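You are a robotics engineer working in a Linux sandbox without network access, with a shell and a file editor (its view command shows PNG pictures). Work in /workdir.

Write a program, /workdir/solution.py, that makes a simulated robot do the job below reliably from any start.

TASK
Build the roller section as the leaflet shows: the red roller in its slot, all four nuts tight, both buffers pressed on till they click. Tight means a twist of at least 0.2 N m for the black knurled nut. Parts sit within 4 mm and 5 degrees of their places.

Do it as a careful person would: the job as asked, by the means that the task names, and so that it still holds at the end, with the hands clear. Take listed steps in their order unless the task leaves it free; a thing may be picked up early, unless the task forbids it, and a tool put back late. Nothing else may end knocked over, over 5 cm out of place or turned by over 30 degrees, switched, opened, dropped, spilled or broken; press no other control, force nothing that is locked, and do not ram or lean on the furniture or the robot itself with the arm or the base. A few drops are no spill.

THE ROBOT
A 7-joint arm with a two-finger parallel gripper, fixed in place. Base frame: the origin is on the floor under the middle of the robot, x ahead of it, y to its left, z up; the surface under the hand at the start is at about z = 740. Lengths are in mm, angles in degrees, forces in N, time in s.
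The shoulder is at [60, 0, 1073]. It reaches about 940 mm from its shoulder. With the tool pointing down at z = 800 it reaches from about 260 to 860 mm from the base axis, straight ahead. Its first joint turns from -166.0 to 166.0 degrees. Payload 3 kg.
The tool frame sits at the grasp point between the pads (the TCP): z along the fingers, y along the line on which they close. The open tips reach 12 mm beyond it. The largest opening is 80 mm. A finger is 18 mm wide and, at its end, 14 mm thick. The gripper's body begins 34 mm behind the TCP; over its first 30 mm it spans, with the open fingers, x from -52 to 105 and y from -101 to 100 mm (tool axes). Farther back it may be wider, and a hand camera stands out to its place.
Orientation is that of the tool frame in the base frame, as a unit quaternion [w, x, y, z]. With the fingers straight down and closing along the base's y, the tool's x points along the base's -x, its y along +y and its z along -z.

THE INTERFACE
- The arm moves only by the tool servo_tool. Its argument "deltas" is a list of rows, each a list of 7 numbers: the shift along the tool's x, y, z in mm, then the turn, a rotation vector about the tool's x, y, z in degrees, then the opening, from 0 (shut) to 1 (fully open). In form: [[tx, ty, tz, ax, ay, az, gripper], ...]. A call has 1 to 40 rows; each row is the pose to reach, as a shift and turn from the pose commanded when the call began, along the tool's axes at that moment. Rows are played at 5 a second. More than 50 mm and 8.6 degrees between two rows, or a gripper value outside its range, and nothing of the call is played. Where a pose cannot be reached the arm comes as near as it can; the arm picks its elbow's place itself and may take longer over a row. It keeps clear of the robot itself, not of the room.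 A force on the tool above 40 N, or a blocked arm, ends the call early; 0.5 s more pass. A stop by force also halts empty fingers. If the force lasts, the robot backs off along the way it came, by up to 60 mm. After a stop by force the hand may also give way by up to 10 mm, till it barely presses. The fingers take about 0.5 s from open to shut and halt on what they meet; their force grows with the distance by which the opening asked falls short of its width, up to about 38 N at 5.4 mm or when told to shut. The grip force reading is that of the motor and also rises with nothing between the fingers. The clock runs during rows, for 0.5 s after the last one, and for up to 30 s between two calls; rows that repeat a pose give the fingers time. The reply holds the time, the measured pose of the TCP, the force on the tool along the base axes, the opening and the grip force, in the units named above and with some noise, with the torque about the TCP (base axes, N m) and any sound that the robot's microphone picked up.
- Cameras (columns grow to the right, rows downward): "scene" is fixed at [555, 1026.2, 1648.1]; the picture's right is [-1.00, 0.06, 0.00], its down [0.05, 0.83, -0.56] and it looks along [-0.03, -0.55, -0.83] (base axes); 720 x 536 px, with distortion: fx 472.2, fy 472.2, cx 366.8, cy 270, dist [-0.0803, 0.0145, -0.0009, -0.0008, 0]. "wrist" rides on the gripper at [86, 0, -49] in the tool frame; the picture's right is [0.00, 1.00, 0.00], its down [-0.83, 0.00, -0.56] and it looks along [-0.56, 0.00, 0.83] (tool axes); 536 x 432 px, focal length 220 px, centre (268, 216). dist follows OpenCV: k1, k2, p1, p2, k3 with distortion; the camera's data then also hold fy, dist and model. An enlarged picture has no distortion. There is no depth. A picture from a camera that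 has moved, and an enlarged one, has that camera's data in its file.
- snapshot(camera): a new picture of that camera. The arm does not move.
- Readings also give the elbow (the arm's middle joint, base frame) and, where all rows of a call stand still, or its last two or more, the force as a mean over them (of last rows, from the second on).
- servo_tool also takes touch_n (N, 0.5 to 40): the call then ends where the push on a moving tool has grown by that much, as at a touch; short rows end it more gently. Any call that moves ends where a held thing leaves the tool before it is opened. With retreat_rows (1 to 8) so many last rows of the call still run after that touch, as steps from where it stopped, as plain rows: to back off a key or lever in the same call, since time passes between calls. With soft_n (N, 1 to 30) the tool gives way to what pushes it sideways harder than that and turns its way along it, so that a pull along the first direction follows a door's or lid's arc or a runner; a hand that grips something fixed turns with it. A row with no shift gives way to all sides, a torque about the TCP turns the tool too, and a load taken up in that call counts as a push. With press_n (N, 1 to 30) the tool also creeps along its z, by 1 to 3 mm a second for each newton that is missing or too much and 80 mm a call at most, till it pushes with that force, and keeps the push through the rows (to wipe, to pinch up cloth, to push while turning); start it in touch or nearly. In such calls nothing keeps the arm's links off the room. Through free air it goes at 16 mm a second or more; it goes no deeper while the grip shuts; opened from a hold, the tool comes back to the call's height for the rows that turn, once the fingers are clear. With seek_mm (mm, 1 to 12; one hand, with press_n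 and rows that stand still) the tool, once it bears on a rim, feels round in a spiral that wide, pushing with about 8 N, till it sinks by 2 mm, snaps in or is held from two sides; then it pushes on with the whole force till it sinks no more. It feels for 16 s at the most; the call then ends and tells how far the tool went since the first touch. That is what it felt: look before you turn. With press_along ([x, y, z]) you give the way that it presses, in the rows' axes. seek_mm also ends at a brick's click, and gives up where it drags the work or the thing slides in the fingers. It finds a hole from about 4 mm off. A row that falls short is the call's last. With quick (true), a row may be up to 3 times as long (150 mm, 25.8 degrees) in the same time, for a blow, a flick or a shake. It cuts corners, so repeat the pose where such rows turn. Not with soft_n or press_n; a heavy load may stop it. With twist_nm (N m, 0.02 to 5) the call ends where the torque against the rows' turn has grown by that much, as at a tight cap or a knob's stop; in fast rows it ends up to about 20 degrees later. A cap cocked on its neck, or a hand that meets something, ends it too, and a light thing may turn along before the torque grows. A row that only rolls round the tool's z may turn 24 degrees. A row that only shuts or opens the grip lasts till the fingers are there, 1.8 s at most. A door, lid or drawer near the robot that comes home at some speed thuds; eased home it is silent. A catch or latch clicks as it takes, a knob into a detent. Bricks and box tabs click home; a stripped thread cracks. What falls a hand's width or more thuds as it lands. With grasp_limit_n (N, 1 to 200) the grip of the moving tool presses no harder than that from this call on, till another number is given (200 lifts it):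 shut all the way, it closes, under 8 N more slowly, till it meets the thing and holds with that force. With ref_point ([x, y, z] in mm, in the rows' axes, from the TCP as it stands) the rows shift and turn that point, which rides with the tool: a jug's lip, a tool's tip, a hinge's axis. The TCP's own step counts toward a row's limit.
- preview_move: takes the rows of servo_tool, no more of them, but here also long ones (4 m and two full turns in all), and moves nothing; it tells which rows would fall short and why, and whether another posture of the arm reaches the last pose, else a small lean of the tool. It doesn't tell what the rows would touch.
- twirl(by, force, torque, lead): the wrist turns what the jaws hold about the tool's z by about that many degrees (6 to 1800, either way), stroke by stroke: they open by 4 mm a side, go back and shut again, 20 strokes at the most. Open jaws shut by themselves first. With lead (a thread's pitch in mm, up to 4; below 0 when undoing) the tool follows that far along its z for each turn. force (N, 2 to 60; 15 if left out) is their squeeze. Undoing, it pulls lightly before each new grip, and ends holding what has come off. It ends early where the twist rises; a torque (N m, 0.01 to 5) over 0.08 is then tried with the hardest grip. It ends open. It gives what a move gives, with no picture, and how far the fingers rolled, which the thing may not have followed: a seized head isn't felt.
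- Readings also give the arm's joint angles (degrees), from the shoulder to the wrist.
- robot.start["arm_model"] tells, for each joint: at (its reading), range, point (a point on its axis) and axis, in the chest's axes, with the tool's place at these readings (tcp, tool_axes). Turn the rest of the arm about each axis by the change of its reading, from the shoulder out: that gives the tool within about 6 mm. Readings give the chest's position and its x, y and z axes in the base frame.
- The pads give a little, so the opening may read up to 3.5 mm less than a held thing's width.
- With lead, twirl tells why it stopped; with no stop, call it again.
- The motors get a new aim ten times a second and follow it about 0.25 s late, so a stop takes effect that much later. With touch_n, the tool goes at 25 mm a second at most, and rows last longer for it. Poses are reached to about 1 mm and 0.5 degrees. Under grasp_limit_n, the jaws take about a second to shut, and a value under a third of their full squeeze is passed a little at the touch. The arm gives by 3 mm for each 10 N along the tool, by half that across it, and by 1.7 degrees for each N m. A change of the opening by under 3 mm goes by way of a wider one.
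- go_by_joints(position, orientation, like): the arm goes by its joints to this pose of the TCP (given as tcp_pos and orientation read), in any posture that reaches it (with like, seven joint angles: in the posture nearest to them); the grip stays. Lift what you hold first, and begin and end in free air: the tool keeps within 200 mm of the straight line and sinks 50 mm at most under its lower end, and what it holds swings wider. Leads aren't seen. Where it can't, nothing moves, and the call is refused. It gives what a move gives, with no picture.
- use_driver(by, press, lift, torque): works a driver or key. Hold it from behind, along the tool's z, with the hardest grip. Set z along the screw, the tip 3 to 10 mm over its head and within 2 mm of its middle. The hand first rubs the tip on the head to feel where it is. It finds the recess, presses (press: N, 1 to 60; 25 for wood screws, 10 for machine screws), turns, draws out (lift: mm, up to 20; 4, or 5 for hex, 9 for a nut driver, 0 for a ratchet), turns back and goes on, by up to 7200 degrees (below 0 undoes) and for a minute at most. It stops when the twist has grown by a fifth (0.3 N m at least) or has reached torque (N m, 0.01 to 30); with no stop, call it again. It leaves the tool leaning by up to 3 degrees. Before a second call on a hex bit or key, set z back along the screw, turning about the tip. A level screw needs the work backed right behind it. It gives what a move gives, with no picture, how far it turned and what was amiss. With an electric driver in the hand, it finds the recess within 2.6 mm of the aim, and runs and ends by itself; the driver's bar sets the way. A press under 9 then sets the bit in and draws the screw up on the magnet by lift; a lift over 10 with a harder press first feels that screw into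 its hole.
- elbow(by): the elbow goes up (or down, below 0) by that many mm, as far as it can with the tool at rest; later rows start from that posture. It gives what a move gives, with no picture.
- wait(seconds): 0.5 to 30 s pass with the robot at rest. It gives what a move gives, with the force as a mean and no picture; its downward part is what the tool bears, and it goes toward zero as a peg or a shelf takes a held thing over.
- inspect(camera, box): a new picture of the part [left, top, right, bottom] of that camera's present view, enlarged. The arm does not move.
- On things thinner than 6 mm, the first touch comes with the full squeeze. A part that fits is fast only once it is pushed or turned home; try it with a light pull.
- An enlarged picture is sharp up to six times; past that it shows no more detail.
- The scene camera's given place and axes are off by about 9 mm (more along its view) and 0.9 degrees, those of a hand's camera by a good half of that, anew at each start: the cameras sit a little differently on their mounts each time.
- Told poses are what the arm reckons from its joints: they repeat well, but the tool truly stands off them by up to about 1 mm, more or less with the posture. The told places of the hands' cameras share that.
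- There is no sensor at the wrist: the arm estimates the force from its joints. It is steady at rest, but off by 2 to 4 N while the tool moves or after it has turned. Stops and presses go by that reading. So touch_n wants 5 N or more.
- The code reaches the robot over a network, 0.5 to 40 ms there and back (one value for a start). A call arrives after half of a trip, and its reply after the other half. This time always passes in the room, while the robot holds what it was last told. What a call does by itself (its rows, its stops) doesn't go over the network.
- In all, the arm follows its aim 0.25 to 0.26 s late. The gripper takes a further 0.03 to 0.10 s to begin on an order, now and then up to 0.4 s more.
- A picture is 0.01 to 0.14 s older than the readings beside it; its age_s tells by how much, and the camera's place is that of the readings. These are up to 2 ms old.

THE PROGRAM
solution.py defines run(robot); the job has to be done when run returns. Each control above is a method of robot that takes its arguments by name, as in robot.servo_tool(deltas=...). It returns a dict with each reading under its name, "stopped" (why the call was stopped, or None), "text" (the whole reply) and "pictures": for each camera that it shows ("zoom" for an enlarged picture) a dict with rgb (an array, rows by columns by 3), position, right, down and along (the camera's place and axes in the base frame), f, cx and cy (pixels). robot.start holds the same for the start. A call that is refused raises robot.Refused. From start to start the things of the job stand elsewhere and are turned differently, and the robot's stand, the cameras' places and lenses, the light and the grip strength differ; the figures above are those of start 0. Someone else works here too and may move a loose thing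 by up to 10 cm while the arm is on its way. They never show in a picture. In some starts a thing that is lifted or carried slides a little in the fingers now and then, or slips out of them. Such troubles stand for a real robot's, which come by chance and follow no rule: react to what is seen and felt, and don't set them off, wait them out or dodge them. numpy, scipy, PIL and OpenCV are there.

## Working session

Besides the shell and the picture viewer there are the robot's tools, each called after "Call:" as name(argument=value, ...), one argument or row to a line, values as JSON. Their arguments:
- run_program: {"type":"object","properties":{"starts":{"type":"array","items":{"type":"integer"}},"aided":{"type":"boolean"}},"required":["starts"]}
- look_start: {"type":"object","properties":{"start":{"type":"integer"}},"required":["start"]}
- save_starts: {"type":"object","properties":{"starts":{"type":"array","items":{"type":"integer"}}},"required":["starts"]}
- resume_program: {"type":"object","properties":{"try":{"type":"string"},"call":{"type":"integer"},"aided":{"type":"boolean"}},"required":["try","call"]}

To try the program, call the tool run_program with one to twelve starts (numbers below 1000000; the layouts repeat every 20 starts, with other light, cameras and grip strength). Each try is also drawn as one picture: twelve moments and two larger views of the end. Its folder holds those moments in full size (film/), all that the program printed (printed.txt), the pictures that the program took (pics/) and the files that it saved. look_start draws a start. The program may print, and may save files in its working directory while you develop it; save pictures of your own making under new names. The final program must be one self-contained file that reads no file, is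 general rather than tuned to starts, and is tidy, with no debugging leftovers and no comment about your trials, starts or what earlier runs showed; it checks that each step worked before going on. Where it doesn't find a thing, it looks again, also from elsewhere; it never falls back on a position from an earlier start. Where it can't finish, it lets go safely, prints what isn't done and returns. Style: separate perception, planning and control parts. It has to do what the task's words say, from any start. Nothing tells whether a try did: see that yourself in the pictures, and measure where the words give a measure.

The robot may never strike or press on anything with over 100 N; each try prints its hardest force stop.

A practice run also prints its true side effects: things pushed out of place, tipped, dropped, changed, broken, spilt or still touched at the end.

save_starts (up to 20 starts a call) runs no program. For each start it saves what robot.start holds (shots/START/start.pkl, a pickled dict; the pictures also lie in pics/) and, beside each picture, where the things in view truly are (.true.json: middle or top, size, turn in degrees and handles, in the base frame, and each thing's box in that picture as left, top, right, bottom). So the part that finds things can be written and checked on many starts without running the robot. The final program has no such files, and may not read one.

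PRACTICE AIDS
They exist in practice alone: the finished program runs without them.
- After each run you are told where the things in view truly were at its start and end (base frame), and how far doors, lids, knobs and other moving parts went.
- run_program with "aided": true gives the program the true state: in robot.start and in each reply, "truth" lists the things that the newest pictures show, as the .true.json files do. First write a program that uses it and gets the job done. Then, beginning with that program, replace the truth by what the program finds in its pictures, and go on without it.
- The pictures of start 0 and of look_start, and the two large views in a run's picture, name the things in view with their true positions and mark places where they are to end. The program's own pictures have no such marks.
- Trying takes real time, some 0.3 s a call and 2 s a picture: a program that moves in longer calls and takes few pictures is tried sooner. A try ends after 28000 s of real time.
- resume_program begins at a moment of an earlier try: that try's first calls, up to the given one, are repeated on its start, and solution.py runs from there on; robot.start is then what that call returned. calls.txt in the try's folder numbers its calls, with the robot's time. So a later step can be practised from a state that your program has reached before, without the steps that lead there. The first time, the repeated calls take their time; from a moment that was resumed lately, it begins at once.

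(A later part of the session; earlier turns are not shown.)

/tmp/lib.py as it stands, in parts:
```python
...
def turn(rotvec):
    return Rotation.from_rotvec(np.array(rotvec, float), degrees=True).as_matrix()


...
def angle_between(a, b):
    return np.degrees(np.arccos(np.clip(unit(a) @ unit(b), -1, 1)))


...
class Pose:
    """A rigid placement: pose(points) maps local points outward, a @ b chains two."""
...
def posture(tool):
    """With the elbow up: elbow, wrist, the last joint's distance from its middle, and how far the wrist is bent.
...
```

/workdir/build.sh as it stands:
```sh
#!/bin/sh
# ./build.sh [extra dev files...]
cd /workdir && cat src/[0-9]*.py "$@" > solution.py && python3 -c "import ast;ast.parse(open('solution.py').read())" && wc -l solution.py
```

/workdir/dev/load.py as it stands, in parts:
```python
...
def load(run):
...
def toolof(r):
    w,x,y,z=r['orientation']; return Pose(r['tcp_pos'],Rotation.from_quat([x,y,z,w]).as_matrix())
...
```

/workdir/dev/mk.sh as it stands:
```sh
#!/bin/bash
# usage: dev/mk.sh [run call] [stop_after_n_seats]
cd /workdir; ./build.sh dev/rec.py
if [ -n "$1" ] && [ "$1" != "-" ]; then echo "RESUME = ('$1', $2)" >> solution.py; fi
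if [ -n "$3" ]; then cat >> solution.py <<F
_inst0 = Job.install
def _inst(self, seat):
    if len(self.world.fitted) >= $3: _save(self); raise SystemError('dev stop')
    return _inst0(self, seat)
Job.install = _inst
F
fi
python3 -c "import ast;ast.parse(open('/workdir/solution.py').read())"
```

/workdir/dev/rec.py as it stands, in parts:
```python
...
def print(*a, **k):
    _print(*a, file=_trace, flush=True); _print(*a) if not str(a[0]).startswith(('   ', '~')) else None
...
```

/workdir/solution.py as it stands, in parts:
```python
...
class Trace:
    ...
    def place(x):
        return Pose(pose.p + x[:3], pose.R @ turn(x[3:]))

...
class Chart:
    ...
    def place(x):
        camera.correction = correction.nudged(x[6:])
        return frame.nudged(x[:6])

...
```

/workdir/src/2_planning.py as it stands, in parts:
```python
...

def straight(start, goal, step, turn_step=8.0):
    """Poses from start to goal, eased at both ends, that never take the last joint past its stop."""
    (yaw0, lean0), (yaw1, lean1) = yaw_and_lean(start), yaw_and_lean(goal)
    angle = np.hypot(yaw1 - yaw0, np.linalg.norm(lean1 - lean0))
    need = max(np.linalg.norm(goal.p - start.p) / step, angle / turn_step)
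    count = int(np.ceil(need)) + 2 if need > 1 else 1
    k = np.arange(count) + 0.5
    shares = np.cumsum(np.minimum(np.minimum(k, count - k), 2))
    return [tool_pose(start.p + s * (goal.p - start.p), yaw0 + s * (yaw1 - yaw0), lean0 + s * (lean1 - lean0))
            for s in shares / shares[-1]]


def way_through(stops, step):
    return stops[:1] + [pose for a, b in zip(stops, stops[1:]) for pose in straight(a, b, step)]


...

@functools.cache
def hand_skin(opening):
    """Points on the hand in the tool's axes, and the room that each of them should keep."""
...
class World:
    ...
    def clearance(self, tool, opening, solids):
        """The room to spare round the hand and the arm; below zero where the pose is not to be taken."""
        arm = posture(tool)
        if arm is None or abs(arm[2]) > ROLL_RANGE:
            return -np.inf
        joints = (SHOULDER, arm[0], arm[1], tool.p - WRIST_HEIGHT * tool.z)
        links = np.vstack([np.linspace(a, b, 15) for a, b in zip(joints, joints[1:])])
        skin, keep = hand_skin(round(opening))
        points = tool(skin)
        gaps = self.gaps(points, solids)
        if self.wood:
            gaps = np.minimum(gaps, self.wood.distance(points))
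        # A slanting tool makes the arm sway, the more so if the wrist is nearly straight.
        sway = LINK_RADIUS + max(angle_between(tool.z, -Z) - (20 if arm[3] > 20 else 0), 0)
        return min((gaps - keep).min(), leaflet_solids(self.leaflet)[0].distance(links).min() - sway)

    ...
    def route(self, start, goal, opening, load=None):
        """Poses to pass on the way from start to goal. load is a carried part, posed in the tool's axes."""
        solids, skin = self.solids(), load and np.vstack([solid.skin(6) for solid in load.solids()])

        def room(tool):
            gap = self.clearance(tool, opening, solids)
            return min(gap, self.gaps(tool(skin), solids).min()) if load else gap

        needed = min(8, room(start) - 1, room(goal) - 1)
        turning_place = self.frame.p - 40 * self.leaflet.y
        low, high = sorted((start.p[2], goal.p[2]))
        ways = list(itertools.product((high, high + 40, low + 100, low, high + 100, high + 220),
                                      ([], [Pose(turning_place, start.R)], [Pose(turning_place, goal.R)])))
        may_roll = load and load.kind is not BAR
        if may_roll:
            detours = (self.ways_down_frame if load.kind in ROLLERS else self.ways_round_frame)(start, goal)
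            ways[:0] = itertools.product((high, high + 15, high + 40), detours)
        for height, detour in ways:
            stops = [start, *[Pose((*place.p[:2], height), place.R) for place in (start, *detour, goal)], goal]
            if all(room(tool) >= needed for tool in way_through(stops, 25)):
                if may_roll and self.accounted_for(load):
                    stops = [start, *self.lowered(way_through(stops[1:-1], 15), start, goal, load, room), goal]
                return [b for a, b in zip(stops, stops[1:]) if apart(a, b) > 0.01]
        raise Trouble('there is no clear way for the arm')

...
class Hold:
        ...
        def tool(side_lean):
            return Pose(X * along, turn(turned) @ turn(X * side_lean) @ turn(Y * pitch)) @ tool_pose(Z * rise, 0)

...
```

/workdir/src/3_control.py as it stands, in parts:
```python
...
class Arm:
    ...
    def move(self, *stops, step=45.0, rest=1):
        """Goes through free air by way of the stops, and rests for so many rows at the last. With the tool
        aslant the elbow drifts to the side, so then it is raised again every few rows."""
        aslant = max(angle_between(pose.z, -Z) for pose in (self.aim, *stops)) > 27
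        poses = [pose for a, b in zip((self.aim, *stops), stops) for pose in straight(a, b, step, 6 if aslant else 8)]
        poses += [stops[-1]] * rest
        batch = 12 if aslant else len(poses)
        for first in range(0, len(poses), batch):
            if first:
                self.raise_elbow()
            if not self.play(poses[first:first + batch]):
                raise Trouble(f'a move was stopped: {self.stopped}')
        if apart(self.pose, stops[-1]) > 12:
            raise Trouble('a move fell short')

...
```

```bash
cd /workdir/dev; cat > q2.py <<'E'
from load import *
import collections
rows=[]
for run in sorted(glob.glob('/workdir/runs/052*')+glob.glob('/workdir/runs/046*')+glob.glob('/workdir/runs/042*')):
    if not os.path.exists(run+'/log.pkl'): continue
    L=pickle.load(open(run+'/log.pkl','rb')); a=toolof(L[0][2])
    for i,(n,kw,r) in enumerate(L[1:],1):
        if n=='servo_tool':
            ps=[a@Pose(row[:3],turn(np.array(row[3:6]))) for row in kw['deltas']]
            ms=[posture(p) for p in ps]
            if all(ms):
                k=int(np.argmin([m[3] for m in ms]))
                if ms[k][3]<24: rows.append((run[-12:],i,ms[k][3],angle_between(ps[k].z,-Z),ps[k].p,np.linalg.norm(ms[-1][0]-r['elbow']),r['joint angles'][5], 'leant' in r['text']))
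            if 'leant' in r['text']: print('LEANT',run,i,r['text'])
        if 'tcp_pos' in r: a=toolof(r)
print(len(rows))
for r in sorted(rows,key=lambda r:r[2])[:70]: print(r[0],r[1],'bend %.0f tilt %.0f'%r[2:4],r[4],'elbow off %.0f'%r[5],'q6',r[6],r[7])
E
python3 q2.py; grep -l "leant" /workdir/runs/*/trace.txt /workdir/runs/*/calls.txt 2>/dev/null
```

```text
424
052_start159 636 bend 4 tilt 23 [328.42 537.42 872.19] elbow off 85 q6 7.8 False
052_start142 632 bend 9 tilt 20 [392.37 534.63 832.78] elbow off 22 q6 8.0 False
052_start142 633 bend 9 tilt 20 [392.49 534.9  832.78] elbow off 21 q6 7.5 False
052_start142 631 bend 9 tilt 20 [389.61 537.41 838.35] elbow off 21 q6 9.3 False
052_start159 635 bend 10 tilt 28 [350.07 534.66 873.93] elbow off 8 q6 6.7 False
052_start142 627 bend 11 tilt 23 [322.1 587.  763.2] elbow off 65 q6 2.5 False
052_start142 626 bend 11 tilt 23 [321.46 586.85 763.17] elbow off 64 q6 2.5 False
052_start142 628 bend 11 tilt 23 [322.13 586.91 765.29] elbow off 63 q6 4.7 False
052_start142 624 bend 11 tilt 23 [313.65 581.42 783.7 ] elbow off 65 q6 3.4 False
052_start147 161 bend 11 tilt 6 [587.9  23.2 767.9] elbow off 27 q6 11.8 False
052_start147 160 bend 11 tilt 6 [587.79  23.08 768.06] elbow off 28 q6 11.7 False
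052_start142 629 bend 11 tilt 23 [321.9 587.  788.4] elbow off 63 q6 4.6 False
046_start127 158 bend 11 tilt 6 [587.68  23.08 769.63] elbow off 16 q6 11.6 False
052_start147 162 bend 11 tilt 6 [587.92  23.2  770.3 ] elbow off 27 q6 14.4 False
052_start142 630 bend 11 tilt 23 [322.   587.   790.67] elbow off 49 q6 12.7 False
046_start127 159 bend 11 tilt 6 [587.6  23.  770.1] elbow off 16 q6 11.6 False
046_start127 160 bend 12 tilt 6 [587.61  22.99 772.21] elbow off 15 q6 14.5 False
052_start142 635 bend 12 tilt 18 [392.74 535.65 833.99] elbow off 19 q6 11.0 False
052_start141 179 bend 12 tilt 6 [591.23  53.99 768.15] elbow off 34 q6 12.7 False
052_start142 638 bend 12 tilt 17 [392.78 535.59 822.63] elbow off 20 q6 11.1 False
042_start114 166 bend 12 tilt 6 [596.75  22.1  768.39] elbow off 28 q6 12.6 False
052_start142 639 bend 12 tilt 17 [392.5 535.1 823.4] elbow off 20 q6 11.0 False
042_start114 167 bend 12 tilt 6 [597.   21.9 769.1] elbow off 28 q6 12.6 False
052_start142 640 bend 12 tilt 17 [392.59 535.49 824.77] elbow off 13 q6 17.5 False
042_start121 161 bend 12 tilt 6 [592.03  55.22 768.  ] elbow off 27 q6 12.3 False
042_start114 168 bend 12 tilt 6 [597.12  21.89 770.89] elbow off 28 q6 15.3 False
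052_start154 160 bend 12 tilt 6 [597.7  21.7 767.8] elbow off 10 q6 12.3 False
052_start142 622 bend 12 tilt 23 [299.16 570.29 826.38] elbow off 78 q6 6.0 False
042_start121 162 bend 12 tilt 6 [592.   54.7 768.9] elbow off 27 q6 12.4 False
052_start154 159 bend 12 tilt 6 [597.77  22.35 768.06] elbow off 11 q6 12.2 False
052_start141 180 bend 12 tilt 6 [591.   54.9 768.4] elbow off 33 q6 12.7 False
042_start121 163 bend 12 tilt 6 [592.11  54.68 771.23] elbow off 26 q6 15.1 False
052_start154 161 bend 12 tilt 6 [597.72  21.89 770.18] elbow off 10 q6 15.0 False
052_start141 181 bend 13 tilt 6 [591.01  54.91 770.49] elbow off 31 q6 15.4 False
042_start119 158 bend 13 tilt 6 [395.1 429.6 768.1] elbow off 22 q6 12.9 False
042_start119 159 bend 13 tilt 6 [395.08 429.49 770.51] elbow off 24 q6 15.7 False
042_start113 160 bend 13 tilt 6 [395.77 431.41 770.72] elbow off 22 q6 15.7 False
052_start159 638 bend 13 tilt 22 [304.33 540.32 861.9 ] elbow off 119 q6 18.6 False
042_start113 158 bend 13 tilt 6 [395.86 431.63 767.74] elbow off 23 q6 13.4 False
042_start113 159 bend 13 tilt 6 [396.  431.4 768.4] elbow off 24 q6 13.1 False
052_start142 637 bend 13 tilt 17 [392.81 535.69 834.07] elbow off 19 q6 12.1 False
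052_start139 156 bend 13 tilt 6 [395.8  429.02 768.73] elbow off 30 q6 13.8 False
052_start159 162 bend 13 tilt 6 [396.11 429.38 771.52] elbow off 33 q6 16.2 False
042_start119 157 bend 13 tilt 6 [395.1  429.81 768.13] elbow off 22 q6 12.9 False
052_start159 160 bend 13 tilt 6 [395.76 429.7  768.06] elbow off 29 q6 13.9 False
046_start133 180 bend 13 tilt 6 [397.06 431.37 769.23] elbow off 31 q6 14.1 False
052_start139 157 bend 13 tilt 6 [396.  429.6 769.3] elbow off 30 q6 13.8 False
046_start133 181 bend 13 tilt 6 [397.  431.5 769.7] elbow off 31 q6 14.1 False
052_start153 157 bend 13 tilt 6 [395.77 431.85 768.34] elbow off 33 q6 14.2 False
052_start159 161 bend 13 tilt 6 [396.1 429.5 769.2] elbow off 30 q6 13.4 False
042_start115 157 bend 14 tilt 6 [403.19 430.98 767.05] elbow off 24 q6 14.0 False
042_start115 159 bend 14 tilt 6 [403.6  431.29 770.35] elbow off 29 q6 16.4 False
052_start153 158 bend 14 tilt 6 [396.2 432.5 767.9] elbow off 32 q6 14.2 False
046_start135 158 bend 14 tilt 6 [396.4 437.1 769.1] elbow off 20 q6 13.7 False
042_start115 158 bend 14 tilt 6 [403.7 431.3 767.1] elbow off 25 q6 13.7 False
052_start147 158 bend 14 tilt 6 [585.1   23.61 792.45] elbow off 28 q6 14.2 False
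046_start135 157 bend 14 tilt 6 [395.95 437.51 768.97] elbow off 20 q6 13.6 False
052_start139 158 bend 14 tilt 6 [396.12 429.61 771.31] elbow off 29 q6 16.5 False
046_start133 182 bend 14 tilt 6 [397.11 431.48 772.02] elbow off 34 q6 16.9 False
046_start135 248 bend 14 tilt 6 [404.29 430.53 768.73] elbow off 16 q6 13.9 False
046_start135 249 bend 14 tilt 6 [404.3 430.7 768.4] elbow off 16 q6 14.0 False
046_start135 159 bend 14 tilt 6 [396.41 437.08 771.19] elbow off 24 q6 16.8 False
046_start135 227 bend 14 tilt 6 [396.42 436.88 772.  ] elbow off 2 q6 20.4 False
046_start127 156 bend 14 tilt 6 [585.03  23.64 793.49] elbow off 17 q6 14.1 False
052_start155 157 bend 14 tilt 6 [403.24 431.26 768.89] elbow off 35 q6 14.9 False
052_start153 159 bend 14 tilt 6 [396.21 432.63 770.4 ] elbow off 31 q6 16.8 False
046_start138 200 bend 14 tilt 6 [375.8 454.8 769.2] elbow off 34 q6 14.5 False
052_start156 201 bend 14 tilt 6 [399.2 437.7 767.7] elbow off 30 q6 14.2 False
052_start155 158 bend 14 tilt 6 [402.8 431.8 769.1] elbow off 35 q6 14.9 False
046_start136 161 bend 14 tilt 6 [397.27 437.7  771.21] elbow off 31 q6 16.6 False
/workdir/runs/035_start23/trace.txt
/workdir/runs/035_start27/trace.txt
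/workdir/runs/035_start28/trace.txt
/workdir/runs/049_start138/trace.txt
/workdir/runs/062_start145/trace.txt
```

```bash
cd /workdir; cp -r src backup/src_062; python3 - <<'E'
import re
p='src/2_planning.py'; s=open(p).read()
s=s.replace('''def straight(start, goal, step, turn_step=8.0):''','''def slant(tool):
    return angle_between(tool.z, -Z)


def straight(start, goal, step, turn_step=8.0):''',1)
s=s.replace('''@functools.cache
def hand_skin''','''def swings_elbow(stops):
    """Whether a way straightens the wrist while the tool is aslant, for then the elbow swings far to the side."""
    arms = (posture(tool) for tool in way_through(stops, 25) if slant(tool) > 8)
    return any(arm is None or arm[3] < 15 for arm in arms)


@functools.cache
def hand_skin''',1)
s=s.replace('''max(angle_between(tool.z, -Z) - (20 if arm[3] > 20 else 0), 0)''','''max(slant(tool) - (20 if arm[3] > 20 else 0), 0)''',1)
s=s.replace('''        for height, detour in ways:
            stops = [start, *[Pose((*place.p[:2], height), place.R) for place in (start, *detour, goal)], goal]
            if all(''','''        ways = [[start, *[Pose((*place.p[:2], height), place.R) for place in (start, *detour, goal)], goal]
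                for height, detour in ways]
        if max(slant(start), slant(goal)) > 8:
            ways.sort(key=swings_elbow)
        for stops in ways:
            if all(''',1)
open(p,'w').write(s)
p='src/3_control.py'; s=open(p).read()
s=s.replace('''aslant = max(angle_between(pose.z, -Z) for pose in (self.aim, *stops)) > 27''','''aslant = max(map(slant, (self.aim, *stops))) > 27''',1)
open(p,'w').write(s)
E
diff -r backup/src_062 src; grep -n "slant" src/*.py | head -20; tail -5 runs/062_start145/solution.py; grep -n "^RESUME" runs/062_start145/solution.py
```

```text
diff -r backup/src_062/2_planning.py src/2_planning.py
25a26,29
> def slant(tool):
>     return angle_between(tool.z, -Z)
> 
> 
59a64,69
> def swings_elbow(stops):
>     """Whether a way straightens the wrist while the tool is aslant, for then the elbow swings far to the side."""
>     arms = (posture(tool) for tool in way_through(stops, 25) if slant(tool) > 8)
>     return any(arm is None or arm[3] < 15 for arm in arms)
> 
> 
137c147
<         sway = LINK_RADIUS + max(angle_between(tool.z, -Z) - (20 if arm[3] > 20 else 0), 0)
---
>         sway = LINK_RADIUS + max(slant(tool) - (20 if arm[3] > 20 else 0), 0)
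161,162c171,175
<         for height, detour in ways:
<             stops = [start, *[Pose((*place.p[:2], height), place.R) for place in (start, *detour, goal)], goal]
---
>         ways = [[start, *[Pose((*place.p[:2], height), place.R) for place in (start, *detour, goal)], goal]
>                 for height, detour in ways]
>         if max(slant(start), slant(goal)) > 8:
>             ways.sort(key=swings_elbow)
>         for stops in ways:
diff -r backup/src_062/3_control.py src/3_control.py
49c49
<         aslant = max(angle_between(pose.z, -Z) for pose in (self.aim, *stops)) > 27
---
>         aslant = max(map(slant, (self.aim, *stops))) > 27
src/2_planning.py:26:def slant(tool):
src/2_planning.py:65:    """Whether a way straightens the wrist while the tool is aslant, for then the elbow swings far to the side."""
src/2_planning.py:66:    arms = (posture(tool) for tool in way_through(stops, 25) if slant(tool) > 8)
src/2_planning.py:146:        # A slanting tool makes the arm sway, the more so if the wrist is nearly straight.
src/2_planning.py:147:        sway = LINK_RADIUS + max(slant(tool) - (20 if arm[3] > 20 else 0), 0)
src/2_planning.py:173:        if max(slant(start), slant(goal)) > 8:
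src/2_planning.py:277:# These holds only serve to bring a part out into the open. The slanting ones also let the hand turn it upright.
src/3_control.py:48:        aslant the elbow drifts to the side, so then it is raised again every few rows."""
src/3_control.py:49:        aslant = max(map(slant, (self.aim, *stops))) > 27
src/3_control.py:50:        poses = [pose for a, b in zip((self.aim, *stops), stops) for pose in straight(a, b, step, 6 if aslant else 8)]
src/3_control.py:52:        batch = 12 if aslant else len(poses)
    if _t.n > 1: raise SystemError('dev stop')
    _t0(self, seat)
_t.n = 0
Job.tighten = _t
WATCH = True
2019:RESUME = None
2041:RESUME = ('061_start145', 31)
```

```bash
cd /workdir; dev/mk.sh 061_start145 31; sed -e '/^_t0 = Job.tighten/,/^Job.tighten = _t/d' dev/midway.py >> solution.py; python3 -c "import ast;ast.parse(open('solution.py').read())"; tail -22 solution.py | head -12
```

```text
2053 solution.py
_init1 = Job.__init__
def _init2(self, robot):
    _init1(self, robot)
    w = self.world
    self.arm.note(robot.start); self.arm.opening = robot.start['gripper_width']
    w.fitted = [s.part for s in self.seats[:9]]; self.started = self.seats[9]
    nuts = sorted((p for p in w.loose if p.kind is NUT), key=lambda p: np.linalg.norm(p.pose.p - (301, 668, 753)))
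    w.loose = nuts[:1] + [p for p in w.loose if p.kind is BUFFER]
    print('spots', w.spots)
Job.__init__ = _init2
_play = Arm.play
def _play2(self, poses, **g):
```

Call:
resume_program(
  try="053_start145",
  call=598,
  aided=true,
)

```text
start 145: the program ran to its end; ended at 1670 s after 492 calls; force stops 0; side effects: none; picture: runs/063_start145/film.png
truly, at the start (base frame, mm): grey drum roller middle [695.0, 90.0, 770.0], turned 135.0 degrees; grey drum roller middle [599.0, 186.0, 770.0], turned 135.0 degrees; grey drum roller middle [827.0, 170.0, 770.0], turned 135.0 degrees; red brake roller middle [647.0, 138.0, 770.0], turned 135.0 degrees; grey drum roller middle [779.0, 218.0, 770.0], turned 135.0 degrees; blue keeper bar middle [436.0, 417.0, 758.0], turned 138.0 degrees; blue keeper bar middle [393.0, 373.0, 758.0], turned 135.0 degrees; black knurled nut middle [383.0, 671.0, 753.0], turned 135.0 degrees; black knurled nut middle [337.0, 727.0, 753.0], turned 131.0 degrees; yellow end buffer middle [289.0, 743.0, 768.0], turned 131.0 degrees; black knurled nut middle [340.0, 629.0, 753.0], turned 135.0 degrees; black knurled nut middle [301.0, 668.0, 753.0], turned 135.0 degrees; yellow end buffer middle [274.0, 700.0, 768.0], turned 139.0 degrees; leaflet middle [340.0, 220.0, 873.0], turned 135.0 degrees
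truly, at the end (base frame, mm): grey drum roller middle [650.0, 349.0, 782.0], turned 135.0 degrees; grey drum roller middle [605.0, 394.0, 782.0], turned 135.0 degrees; grey drum roller middle [559.0, 440.0, 782.0], turned 135.0 degrees; red brake roller middle [514.0, 485.0, 782.0], turned 135.0 degrees; grey drum roller middle [469.0, 530.0, 782.0], turned 135.0 degrees; blue keeper bar middle [591.0, 471.0, 790.0], turned 135.0 degrees; blue keeper bar middle [526.0, 406.0, 790.0], turned 135.0 degrees; black knurled nut middle [722.0, 339.0, 800.0], turned 114.0 degrees; black knurled nut middle [459.0, 602.0, 800.0], turned 108.0 degrees; yellow end buffer middle [421.0, 602.0, 810.0], turned 130.0 degrees; black knurled nut middle [395.0, 538.0, 800.0], turned -142.0 degrees; black knurled nut middle [658.0, 275.0, 800.0], turned 113.0 degrees; yellow end buffer middle [395.0, 576.0, 810.0], turned 95.0 degrees; leaflet middle [340.0, 220.0, 873.0], turned 135.0 degrees
spots [array([138.08, 639.18, 740.02]), array([195.38, 598.91, 740.02]), array([694.09, 198.23, 740.01])]
nut 3: nut 3 has not taken the thread, so it is to be turned over
nut 3: the part slipped out of the fingers
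nut 4: nut 4 has not taken the thread, so it is to be turned over
The roller section is built.
real time 617.3608751296997
```

```bash
cd /workdir; grep -v "^   #" runs/063_start145/trace.txt | grep -v LEAF | cut -c1-200 | head -120; grep -n "leant\|stopped\|stops so" runs/063_start145/trace.txt | cut -c1-260 | head -30
```

```text
spots [array([138.08, 639.18, 740.02]), array([195.38, 598.91, 740.02]), array([694.09, 198.23, 740.01])]
~ == tighten nut 3 real 0
~ locate nut (array([-0.02, -0.17, -2.5 ]), array([-1.33,  0.29,  0.  ]), np.float64(1.0))
nut 3: nut 3 has not taken the thread, so it is to be turned over
~ == recover nut 3 real 10
~ state 41
~ == find_part nut 3 real 11
~ measure nut [657.23 275.73 799.69] x[-0.71 -0.71  0.  ] z[ 0. -0. -1.] seen 0.96 (0.0s)
~ plan_pick None (0.0s)
~ == lay_in_the_open  real 19
~ last look [ 0.81 -0.01  0.61]
nut 3: the part slipped out of the fingers
~ == recover nut 3 real 63
~ state 65
~ == find_part nut 3 real 66
~ == survey  real 66
~ find_leaflet (array([408.  , 289.33, 743.81]), np.float64(135.01274244815772)) (1.1s)
~ find_parts  (0.0s)
~ find_parts  (0.0s)
~ find_parts  (0.0s)
~ find_parts 
~     nut [235.67 582.3  746.21] x[-0.7   0.7  -0.15] z[-0.16  0.05  0.99] seen 1.00
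~     nut [300.38 668.35 754.24] x[-0.7   0.7  -0.16] z[-0.1   0.12  0.99] seen 1.00 (1.4s)
~ find_parts 
~     buffer [274.5  699.85 769.1 ] x[-0.71  0.71  0.04] z[ 0.03 -0.03  1.  ] seen 0.98
~     buffer [288.04 743.54 768.43] x[-0.71  0.71  0.03] z[ 0.03 -0.01  1.  ] seen 0.96 (1.5s)
~ measure nut [300.7  667.97 754.75] x[-0.71  0.71  0.  ] z[ 0. -0.  1.] seen 1.00 (0.0s)
~ plan_pick tool [300.7  667.97 767.25] yaw/lean (np.float64(315.0290064584175), array([ 0.,  0., -0.])) open 33.0 w 26 (0.1s)
~ last look [-0.08  0.07 -0.32]
~ == place nut 3 real 103
~ == measure_grip  real 123
~ measure_grip (array([ 0.01, -0.24, 12.87]), array([-0.5 , -0.86, -0.04]), 'part', array([657.92, 275.33, 819.11]))
~ == tighten nut 3 real 129
~ locate nut (array([-0.29,  0.36,  3.04]), array([0.38, 0.88, 0.  ]), np.float64(0.99))
~ locate nut (array([-0.72,  0.09,  0.09]), array([-1.73, -1.04,  0.  ]), np.float64(1.0))
~ state 180
~ == find_part nut 4 real 247
~ measure nut [235.77 582.11 746.2 ] x[-0.71  0.71 -0.  ] z[-0.  0.  1.] seen 0.99 (0.0s)
~ plan_pick tool [235.77 582.11 758.7 ] yaw/lean (np.float64(315.0289669738656), array([-0., -0.,  0.])) open 33.0 w 26 (0.1s)
~ last look [ 0.06 -0.03 -0.08]
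~ == place nut 4 real 259
~ == measure_grip  real 266
~ measure_grip (array([-0.02, -0.17, 12.23]), array([ 0.17, -1.25, -0.01]), 'part', array([394.9 , 538.84, 820.09]))
~ == tighten nut 4 real 271
~ locate nut (array([ 0.01, -0.21, -3.58]), array([-0.29,  1.61,  0.  ]), np.float64(0.99))
nut 4: nut 4 has not taken the thread, so it is to be turned over
~ == recover nut 4 real 283
~ state 209
~ == find_part nut 4 real 284
~ measure nut [394.43 537.84 800.51] x[-0.71 -0.71 -0.03] z[ 0.07 -0.03 -1.  ] seen 0.93 (0.0s)
~ plan_pick None (0.0s)
~ == lay_in_the_open  real 291
~ last look [-0.32  0.03 -1.07]
~ == measure_grip  real 345
~ measure_grip (array([-0.63,  0.19,  5.79]), array([  0.67, 137.47,  -1.46]), 'part', array([260.25, 516.52, 768.82]))
~ state 239
~ == find_part nut 4 real 357
~ measure nut [263.03 522.63 752.34] x[ 0.36  0.93 -0.  ] z[ 0.93 -0.36 -0.  ] seen 1.00 (0.0s)
~ plan_pick None (0.0s)
~ == lay_in_the_open  real 363
~ last look [0.29 0.01 0.74]
~ == measure_grip  real 385
~ measure_grip (array([ 0.71, -0.21, 10.72]), array([ 0.31, 70.35, -0.27]), 'part', array([261.09, 516.07, 770.12]))
~ state 261
~ == find_part nut 4 real 392
~ measure nut [262.56 515.6  746.29] x[0.36 0.93 0.  ] z[-0. -0.  1.] seen 0.99 (0.0s)
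~ plan_pick tool [262.56 515.6  758.79] yaw/lean (np.float64(308.7078537696049), array([ 0., -0.,  0.])) open 33.0 w 26 (0.0s)
~ last look [-0.29 -0.13 -0.37]
~ == place nut 4 real 405
~ == measure_grip  real 413
~ measure_grip (array([-0.26,  0.  , 12.09]), array([ 0.07, -0.9 ,  0.04]), 'part', array([394.6 , 538.27, 819.75]))
~ == tighten nut 4 real 419
~ locate nut (array([ 0.04, -0.01,  2.91]), array([-0.34,  0.94, -0.  ]), np.float64(1.0))
~ locate nut (array([-0.22, -0.27,  0.27]), array([-1.52, -1.69, -0.  ]), np.float64(1.0))
~ state 355
~ == find_part buffer 1 real 547
~ measure buffer [288.51 743.06 768.53] x[-0.71  0.71 -0.  ] z[-0.  0.  1.] seen 1.00 (0.0s)
~ plan_pick tool [288.51 743.06 784.53] yaw/lean (np.float64(315.0285759131752), array([-0., -0.,  0.])) open 40.0 w 24 (0.0s)
~ last look [-0.14  0.23 -0.25]
~ == place buffer 1 real 558
~ == measure_grip  real 566
~ measure_grip (array([-0.54,  0.02, 15.84]), array([ 0.21,  1.62, -0.04]), 'part', array([420.5 , 603.28, 835.31]))
~ == press_home buffer 1 real 572
~ locate buffer (array([-0.11,  0.18, -3.35]), array([ 0.33, -1.47, -0.  ]), np.float64(1.0))
~ locate buffer (array([ 0.14,  0.12, -0.34]), array([ 0.3, -1.5,  0. ]), np.float64(1.0))
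~ state 382
~ == find_part buffer 2 real 579
~ measure buffer [274.03 700.3  767.55] x[-0.71  0.71  0.  ] z[ 0. -0.  1.] seen 1.00 (0.0s)
~ plan_pick tool [274.03 700.3  783.55] yaw/lean (np.float64(315.0285515252048), array([ 0.,  0., -0.])) open 40.0 w 24 (0.1s)
~ last look [0.04 0.01 0.12]
~ == place buffer 2 real 590
~ == measure_grip  real 600
~ measure_grip (array([-0.62, -0.16, 15.5 ]), array([0.81, 1.89, 0.02]), 'part', array([394.61, 576.41, 835.75]))
~ == press_home buffer 2 real 606
~ locate buffer (array([-0.1 ,  0.31, -3.15]), array([ 0.41, -1.31,  0.  ]), np.float64(1.0))
~ locate buffer (array([ 0.11,  0.2 , -0.38]), array([ 0.34, -1.09, -0.  ]), np.float64(1.0))
The roller section is built.
real time 617.3608751296997
51:   #32 servo n=12  p=[187.1, 600.0, 790.6] F=[-1.2, -2.0, -6.6] M=-0.07 w=0.0 q3=-25 q7=-51 t=1055.5 ['stopped in row 12: the held thing left the tool; the commanded pose is now the measured one']
101:   #61 servo n=11 {'touch_n': 6} p=[658.3, 275.1, 820.9] F=[0.7, -2.0, 2.4] M=0.07 w=25.2 q3=-20 q7=-123 t=1121.0 ["stopped in row 11: the force on the tool changed by as much as was asked; the commanded pose now lies on the row's line, as far along as the
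334:   #228 servo n=13 {'touch_n': 7} p=[254.8, 518.6, 760.8] F=[1.2, -1.0, 0.6] M=0.03 w=24.6 q3=-22 q7=-48 t=1415.1 ["stopped in row 13: the force on the tool changed by as much as was asked; the commanded pose now lies on the row's line, as far along as the
362:   #247 servo n=11 {'touch_n': 6} p=[395.4, 537.7, 820.3] F=[-1.2, -0.2, 0.2] M=0.07 w=24.6 q3=-7 q7=-82 t=1445.5 ["stopped in row 11: the force on the tool changed by as much as was asked; the commanded pose now lies on the row's line, as far along as the
```

View /workdir/runs/063_start145/film.png

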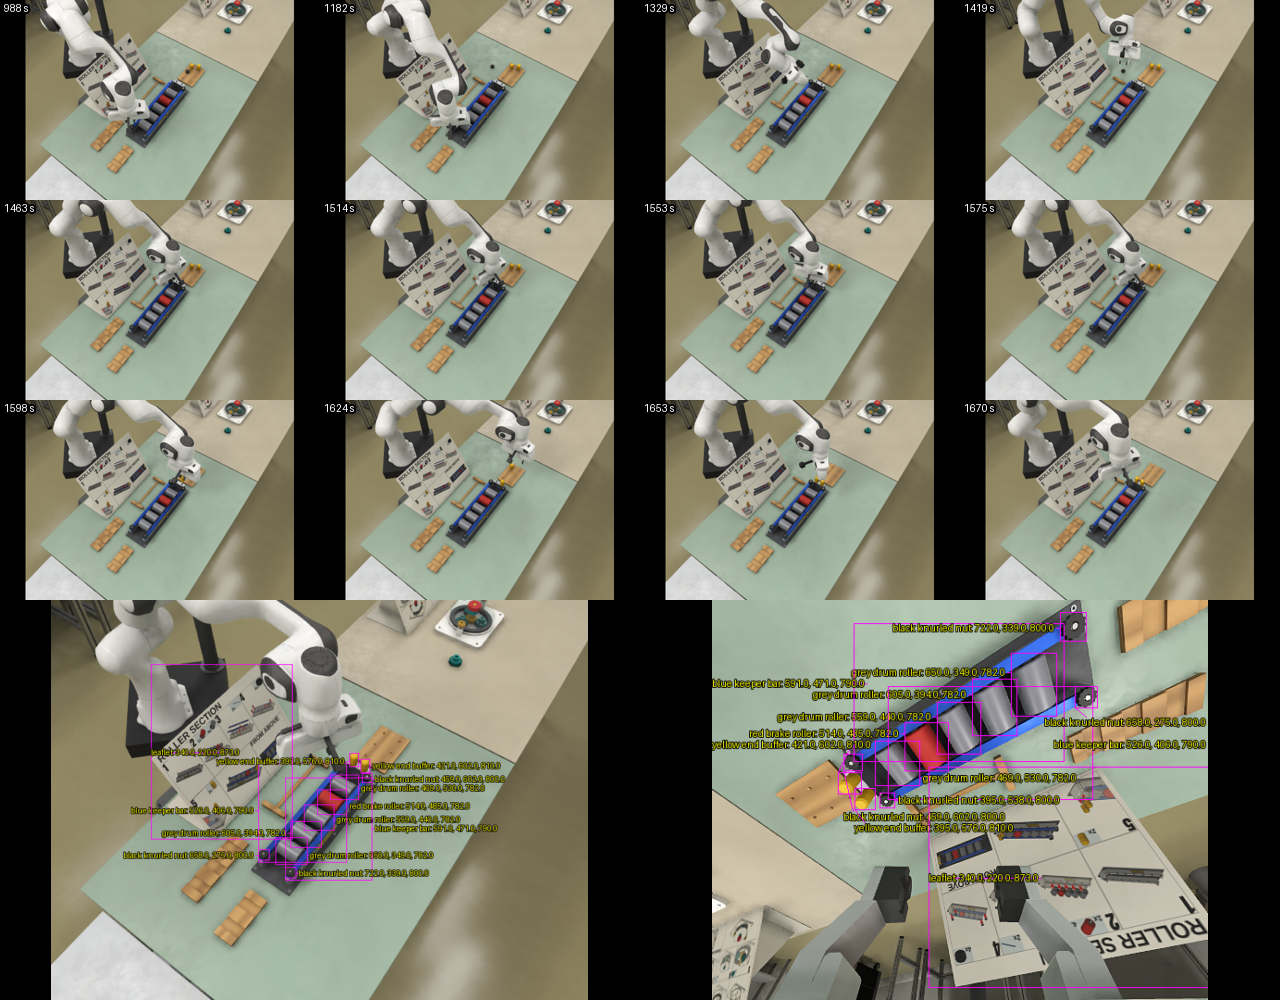

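```bash
cd /workdir; sed -n 32,56p runs/063_start145/trace.txt | cut -c1-250; echo; sed -n 104,135p runs/063_start145/trace.txt | cut -c1-200; echo ...; grep -n "state 180" runs/063_start145/trace.txt
```

```text
   #20 servo n=9 {'touch_n': 7} p=[664.0, 269.7, 808.9] F=[1.2, -2.5, -0.1] M=-0.06 w=33.2 q3=18 q7=-132 t=1024.5 
   #21 servo n=3 {'grasp_limit_n': 200} p=[664.0, 269.7, 808.8] F=[1.1, -2.8, -0.5] M=-0.1 w=24.8 q3=18 q7=-132 t=1025.8 ['mean force: [1.24, -2.64, -0.48]']
   #22 servo n=6  p=[663.9, 269.6, 833.7] F=[-1.0, -2.2, -3.2] M=-0.22 w=24.8 q3=19 q7=-131 t=1027.6 
   LEAF None q [0.7, 53.6, 18.6, 77.7, 23.7, 75.9, -130.7] elbow [ 360.1   29.9 1196.8] model [ 351.21   71.88 1202.22] 81 z [-0.5   0.5  -0.71]
   #23 servo n=12  p=[576.3, 264.6, 816.9] F=[3.4, -3.3, -2.6] M=-0.05 w=24.8 q3=21 q7=-136 t=1034.3 
   LEAF None q [-2.2, 41.9, 21.2, 102.8, 27.5, 63.6, -136.3] elbow [ 328.9   19.  1257.1] model [ 314.88   74.74 1263.05] 70 z [-0.5   0.5  -0.71]
   #24 servo n=12  p=[451.4, 388.7, 815.9] F=[0.1, -1.9, -2.2] M=-0.02 w=24.8 q3=29 q7=-133 t=1037.3 
   LEAF None q [6.2, 35.7, 29.2, 118.6, 37.9, 47.3, -133.1] elbow [ 296.9   65.9 1288.1] model [ 256.98  131.78 1297.73] 57 z [-0.5   0.5  -0.71]
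   #25 elbow n=0 {'by': 9.625319920445918} p=[451.7, 388.8, 816.0] F=[-0.1, -0.4, -2.4] M=-0.01 w=24.8 q3=20 q7=-137 t=1038.3 
   #26 servo n=12  p=[327.1, 512.7, 816.8] F=[1.7, -3.3, -3.5] M=0.0 w=24.8 q3=29 q7=-131 t=1041.3 
   LEAF None q [26.3, 34.7, 29.0, 120.4, 53.6, 36.3, -130.9] elbow [ 257.1  142.1 1291.8] model [ 198.94  187.56 1301.44] 48 z [-0.5   0.5  -0.71]
   #27 elbow n=0 {'by': 9.6379725897541} p=[327.2, 512.5, 816.6] F=[1.6, -2.2, -2.1] M=-0.03 w=24.8 q3=20 q7=-134 t=1042.3 
   #28 servo n=12  p=[278.2, 548.9, 812.4] F=[0.6, -2.5, -3.5] M=-0.09 w=24.8 q3=15 q7=-121 t=1045.3 
   LEAF None q [52.7, 30.2, 15.4, 123.3, 47.3, 18.7, -121.1] elbow [ 181.   194.2 1306. ] model [ 147.3   208.69 1308.58] 24 z [-0.23  0.37 -0.9 ]
   #29 servo n=12  p=[247.6, 566.2, 820.7] F=[1.1, 0.0, -4.3] M=-0.11 w=24.8 q3=-13 q7=-90 t=1048.2 
   LEAF None q [86.7, 29.2, -13.0, 125.2, 16.1, 14.2, -89.9] elbow [  90.9  222.9 1309. ] model [ 130.93  210.85 1312.12] 14 z [ 0.09  0.2  -0.98]
   #30 servo n=12  p=[218.4, 583.7, 792.7] F=[0.1, -1.3, -4.9] M=-0.09 w=24.8 q3=-37 q7=-71 t=1051.2 
   LEAF None q [115.4, 42.4, -36.7, 117.8, -1.0, 23.6, -70.6] elbow [  -8.  258. 1262.] model [ 112.32  242.11 1285.87] 33 z [ 0.41  0.02 -0.91]
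   #31 elbow n=0 {'by': 23.869561495786} p=[218.7, 583.7, 792.9] F=[0.1, -0.3, -4.1] M=-0.09 w=24.8 q3=-21 q7=-54 t=1052.5 
   #32 servo n=12  p=[187.1, 600.0, 790.6] F=[-1.2, -2.0, -6.6] M=-0.07 w=0.0 q3=-25 q7=-51 t=1055.5 ['stopped in row 12: the held thing left the tool; the commanded pose is now the measured one']
nut 3: the part slipped out of the fingers
~ == recover nut 3 real 63
   #33 servo n=3 {'grasp_limit_n': 200} p=[187.3, 600.0, 790.7] F=[-0.6, -2.0, -6.7] M=-0.07 w=0.0 q3=-25 q7=-51 t=1056.7 ['mean force: [-0.64, -2.02, -6.55]']
   #34 servo n=11 {'touch_n': 25} p=[187.5, 599.6, 870.0] F=[1.9, 1.1, 1.0] M=-0.06 w=0.0 q3=-25 q7=-55 t=1060.8 
~ state 65

   LEAF None q [43.6, 34.1, -21.2, 101.8, 17.2, 47.2, -121.0] elbow [ 254.8  144.1 1292. ] model [ 276.14   98.83 1297.02] 46 z [-0.01  0.01 -1.  ]
~ == tighten nut 3 real 129
   #64 servo n=9  p=[658.0, 274.6, 864.4] F=[-0.3, -1.1, 1.5] M=-0.03 w=35.2 q3=-14 q7=-157 t=1127.4 
   LEAF None q [37.7, 34.6, -14.3, 102.1, 11.6, 44.7, -157.4] elbow [ 266.9  133.8 1288. ] model [ 281.61  101.76 1290.26] 44 z [ 0. -0. -1.]
~ locate nut (array([-0.29,  0.36,  3.04]), array([0.38, 0.88, 0.  ]), np.float64(0.99))
   #66 servo n=7  p=[658.0, 275.5, 832.6] F=[0.2, -1.9, 0.7] M=0.0 w=32.2 q3=-13 q7=-158 t=1129.4 ['mean force: [0.05, -1.86, 0.6]']
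   LEAF None q [36.7, 37.9, -13.1, 101.7, 12.1, 41.7, -157.6] elbow [ 277.9  139.  1273. ] model [ 292.78  107.24 1275.44] 41 z [ 0. -0. -1.]
   #67 servo n=8 {'touch_n': 7} p=[658.1, 275.4, 819.2] F=[0.4, 2.2, 0.6] M=-0.02 w=32.2 q3=-12 q7=-158 t=1131.6 
   #68 servo n=3 {'grasp_limit_n': 30} p=[658.1, 275.2, 819.2] F=[0.6, 1.3, 0.6] M=-0.01 w=24.8 q3=-13 q7=-158 t=1132.9 ['mean force: [0.55, 1.36, 0.6]']
   #69 servo n=7 {'twist_nm': 1.0} p=[658.3, 275.2, 818.6] F=[0.2, -6.8, 1.6] M=0.03 w=24.8 q3=-42 q7=-8 t=1135.0 
   #70 servo n=12  p=[658.0, 275.2, 819.1] F=[-0.9, -0.5, -0.2] M=-0.04 w=31.8 q3=-14 q7=-158 t=1138.1 
   LEAF None q [38.0, 39.6, -14.4, 101.6, 13.7, 40.4, -158.4] elbow [ 280.1  146.1 1265.9] model [ 297.28  109.44 1268.93] 40 z [ 0. -0. -1.]
   #71 servo n=3 {'grasp_limit_n': 30} p=[657.9, 275.3, 818.9] F=[-1.0, -0.3, 2.5] M=-0.06 w=25.2 q3=-14 q7=-158 t=1139.3 ['mean force: [-1.12, -0.47, 2.43]']
   #72 servo n=7 {'twist_nm': 1.0} p=[658.4, 275.2, 818.2] F=[3.9, -5.6, 0.7] M=0.03 w=25.2 q3=-42 q7=-8 t=1141.2 
   #73 servo n=12  p=[658.2, 275.2, 818.1] F=[0.0, -0.6, 1.0] M=0.01 w=32.2 q3=-15 q7=-159 t=1144.3 
   LEAF None q [38.4, 39.8, -14.9, 101.5, 15.1, 40.5, -159.4] elbow [ 280.1  146.9 1264.8] model [ 297.84  109.18 1268.39] 39 z [ 0.    0.01 -1.  ]
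   #74 servo n=3 {'grasp_limit_n': 30} p=[658.2, 275.3, 818.1] F=[-0.9, -1.0, 3.5] M=0.08 w=24.6 q3=-15 q7=-159 t=1145.5 ['mean force: [-0.85, -0.92, 2.47]']
   #75 servo n=7 {'twist_nm': 1.0} p=[658.0, 275.0, 817.3] F=[0.8, -4.8, 0.0] M=0.02 w=24.6 q3=-43 q7=-8 t=1147.5 
   #76 servo n=12  p=[657.7, 275.3, 817.2] F=[-0.8, -1.0, -1.7] M=-0.02 w=31.6 q3=-15 q7=-158 t=1150.6 
   LEAF None q [38.2, 39.9, -14.6, 101.3, 14.0, 40.7, -158.3] elbow [ 280.   146.9 1264.1] model [ 298.08  109.9  1267.7 ] 40 z [-0.   -0.01 -1.  ]
   #77 servo n=3 {'grasp_limit_n': 30} p=[657.7, 275.1, 817.3] F=[-0.2, -0.5, -2.3] M=-0.03 w=25.2 q3=-14 q7=-159 t=1151.8 ['mean force: [-0.44, -0.59, -2.26]']
   #78 servo n=7 {'twist_nm': 1.0} p=[658.3, 274.9, 816.8] F=[5.6, -5.3, 2.8] M=0.02 w=25.2 q3=-44 q7=-8 t=1153.7 
   #79 servo n=12  p=[657.8, 275.5, 817.5] F=[1.6, 0.1, 2.5] M=0.01 w=32.2 q3=-16 q7=-160 t=1156.8 
   LEAF None q [39.6, 40.2, -16.2, 101.3, 16.1, 40.8, -160.2] elbow [ 277.9  150.9 1262.8] model [ 297.95  109.66 1267.99] 40 z [ 0. -0. -1.]
   #80 servo n=3 {'grasp_limit_n': 30} p=[657.8, 275.2, 817.2] F=[1.3, -1.0, 4.2] M=-0.03 w=24.8 q3=-16 q7=-160 t=1158.0 ['mean force: [1.34, -0.75, 4.21]']
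   #81 servo n=7 {'twist_nm': 1.0} p=[658.5, 275.0, 816.7] F=[3.3, -4.6, 0.5] M=-0.04 w=24.8 q3=-44 q7=-9 t=1160.0 
   #82 servo n=12  p=[657.9, 275.7, 816.5] F=[-1.2, -1.4, -0.1] M=0.04 w=31.8 q3=-17 q7=-160 t=1163.3 
   LEAF None q [40.2, 40.4, -16.8, 101.1, 16.6, 41.0, -160.5] elbow [ 277.7  153.  1262. ] model [ 298.47  109.92 1267.2 ] 40 z [-0.  0. -1.]
   #83 servo n=3 {'grasp_limit_n': 30} p=[657.9, 275.2, 816.5] F=[-1.8, -2.9, 3.1] M=-0.02 w=25.2 q3=-17 q7=-160 t=1164.5 ['mean force: [-1.94, -2.81, 2.99]']
   #84 servo n=7 {'twist_nm': 1.0} p=[658.3, 275.2, 815.9] F=[4.5, -2.4, -1.4] M=0.17 w=25.2 q3=-45 q7=-9 t=1166.4 
   #85 servo n=12  p=[658.0, 275.0, 815.8] F=[1.2, 2.3, -1.1] M=0.16 w=32.2 q3=-17 q7=-160 t=1169.6 
   LEAF None q [40.6, 40.6, -17.3, 101.2, 16.9, 40.7, -160.4] elbow [ 277.   154.  1262.1] model [ 298.55  109.9  1267.13] 39 z [ 0. -0. -1.]
...
215:~ state 180
```

```bash
cd /workdir; ./build.sh; awk 'length>120{print FILENAME": "FNR}' solution.py; python3 - <<'E'
import ast,re,collections
s=open('solution.py').read(); t=ast.parse(s)
names=[]
for n in ast.walk(t):
    if isinstance(n,(ast.FunctionDef,ast.ClassDef)): names.append(n.name)
for n in t.body:
    if isinstance(n,ast.Assign):
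        names+= [m.id for tg in n.targets for m in ast.walk(tg) if isinstance(m,ast.Name)]
    if isinstance(n,(ast.Import,ast.ImportFrom)): names+=[a.asname or a.name for a in n.names]
print('used once:',[n for n in names if len(re.findall(r'\b'+n+r'\b',s))<2 and not n.startswith('__')])
print('dups:',[k for k,v in collections.Counter(n.name for n in t.body if isinstance(n,(ast.FunctionDef,ast.ClassDef))).items() if v>1])
E
grep -n "open(\|pickle\|truth\|print(" solution.py; grep -n -i "trial\|start [0-9]\|debug\|TODO" solution.py; cp solution.py backup/solution_064.py; cp -r src backup/src_064
```

```text
1948 solution.py
used once: []
dups: []
1620:    def lay_in_the_open(self, part, plan):
1912:            print(f'looking round: {trouble}')
1920:                print(f'{seat.name}: {trouble}')
1944:        print('The roller section is built.')
1946:        print(f'Stopped: {trouble}. Not done: {", ".join(seat.name for seat in job.pending()) or "everything"}.')
```

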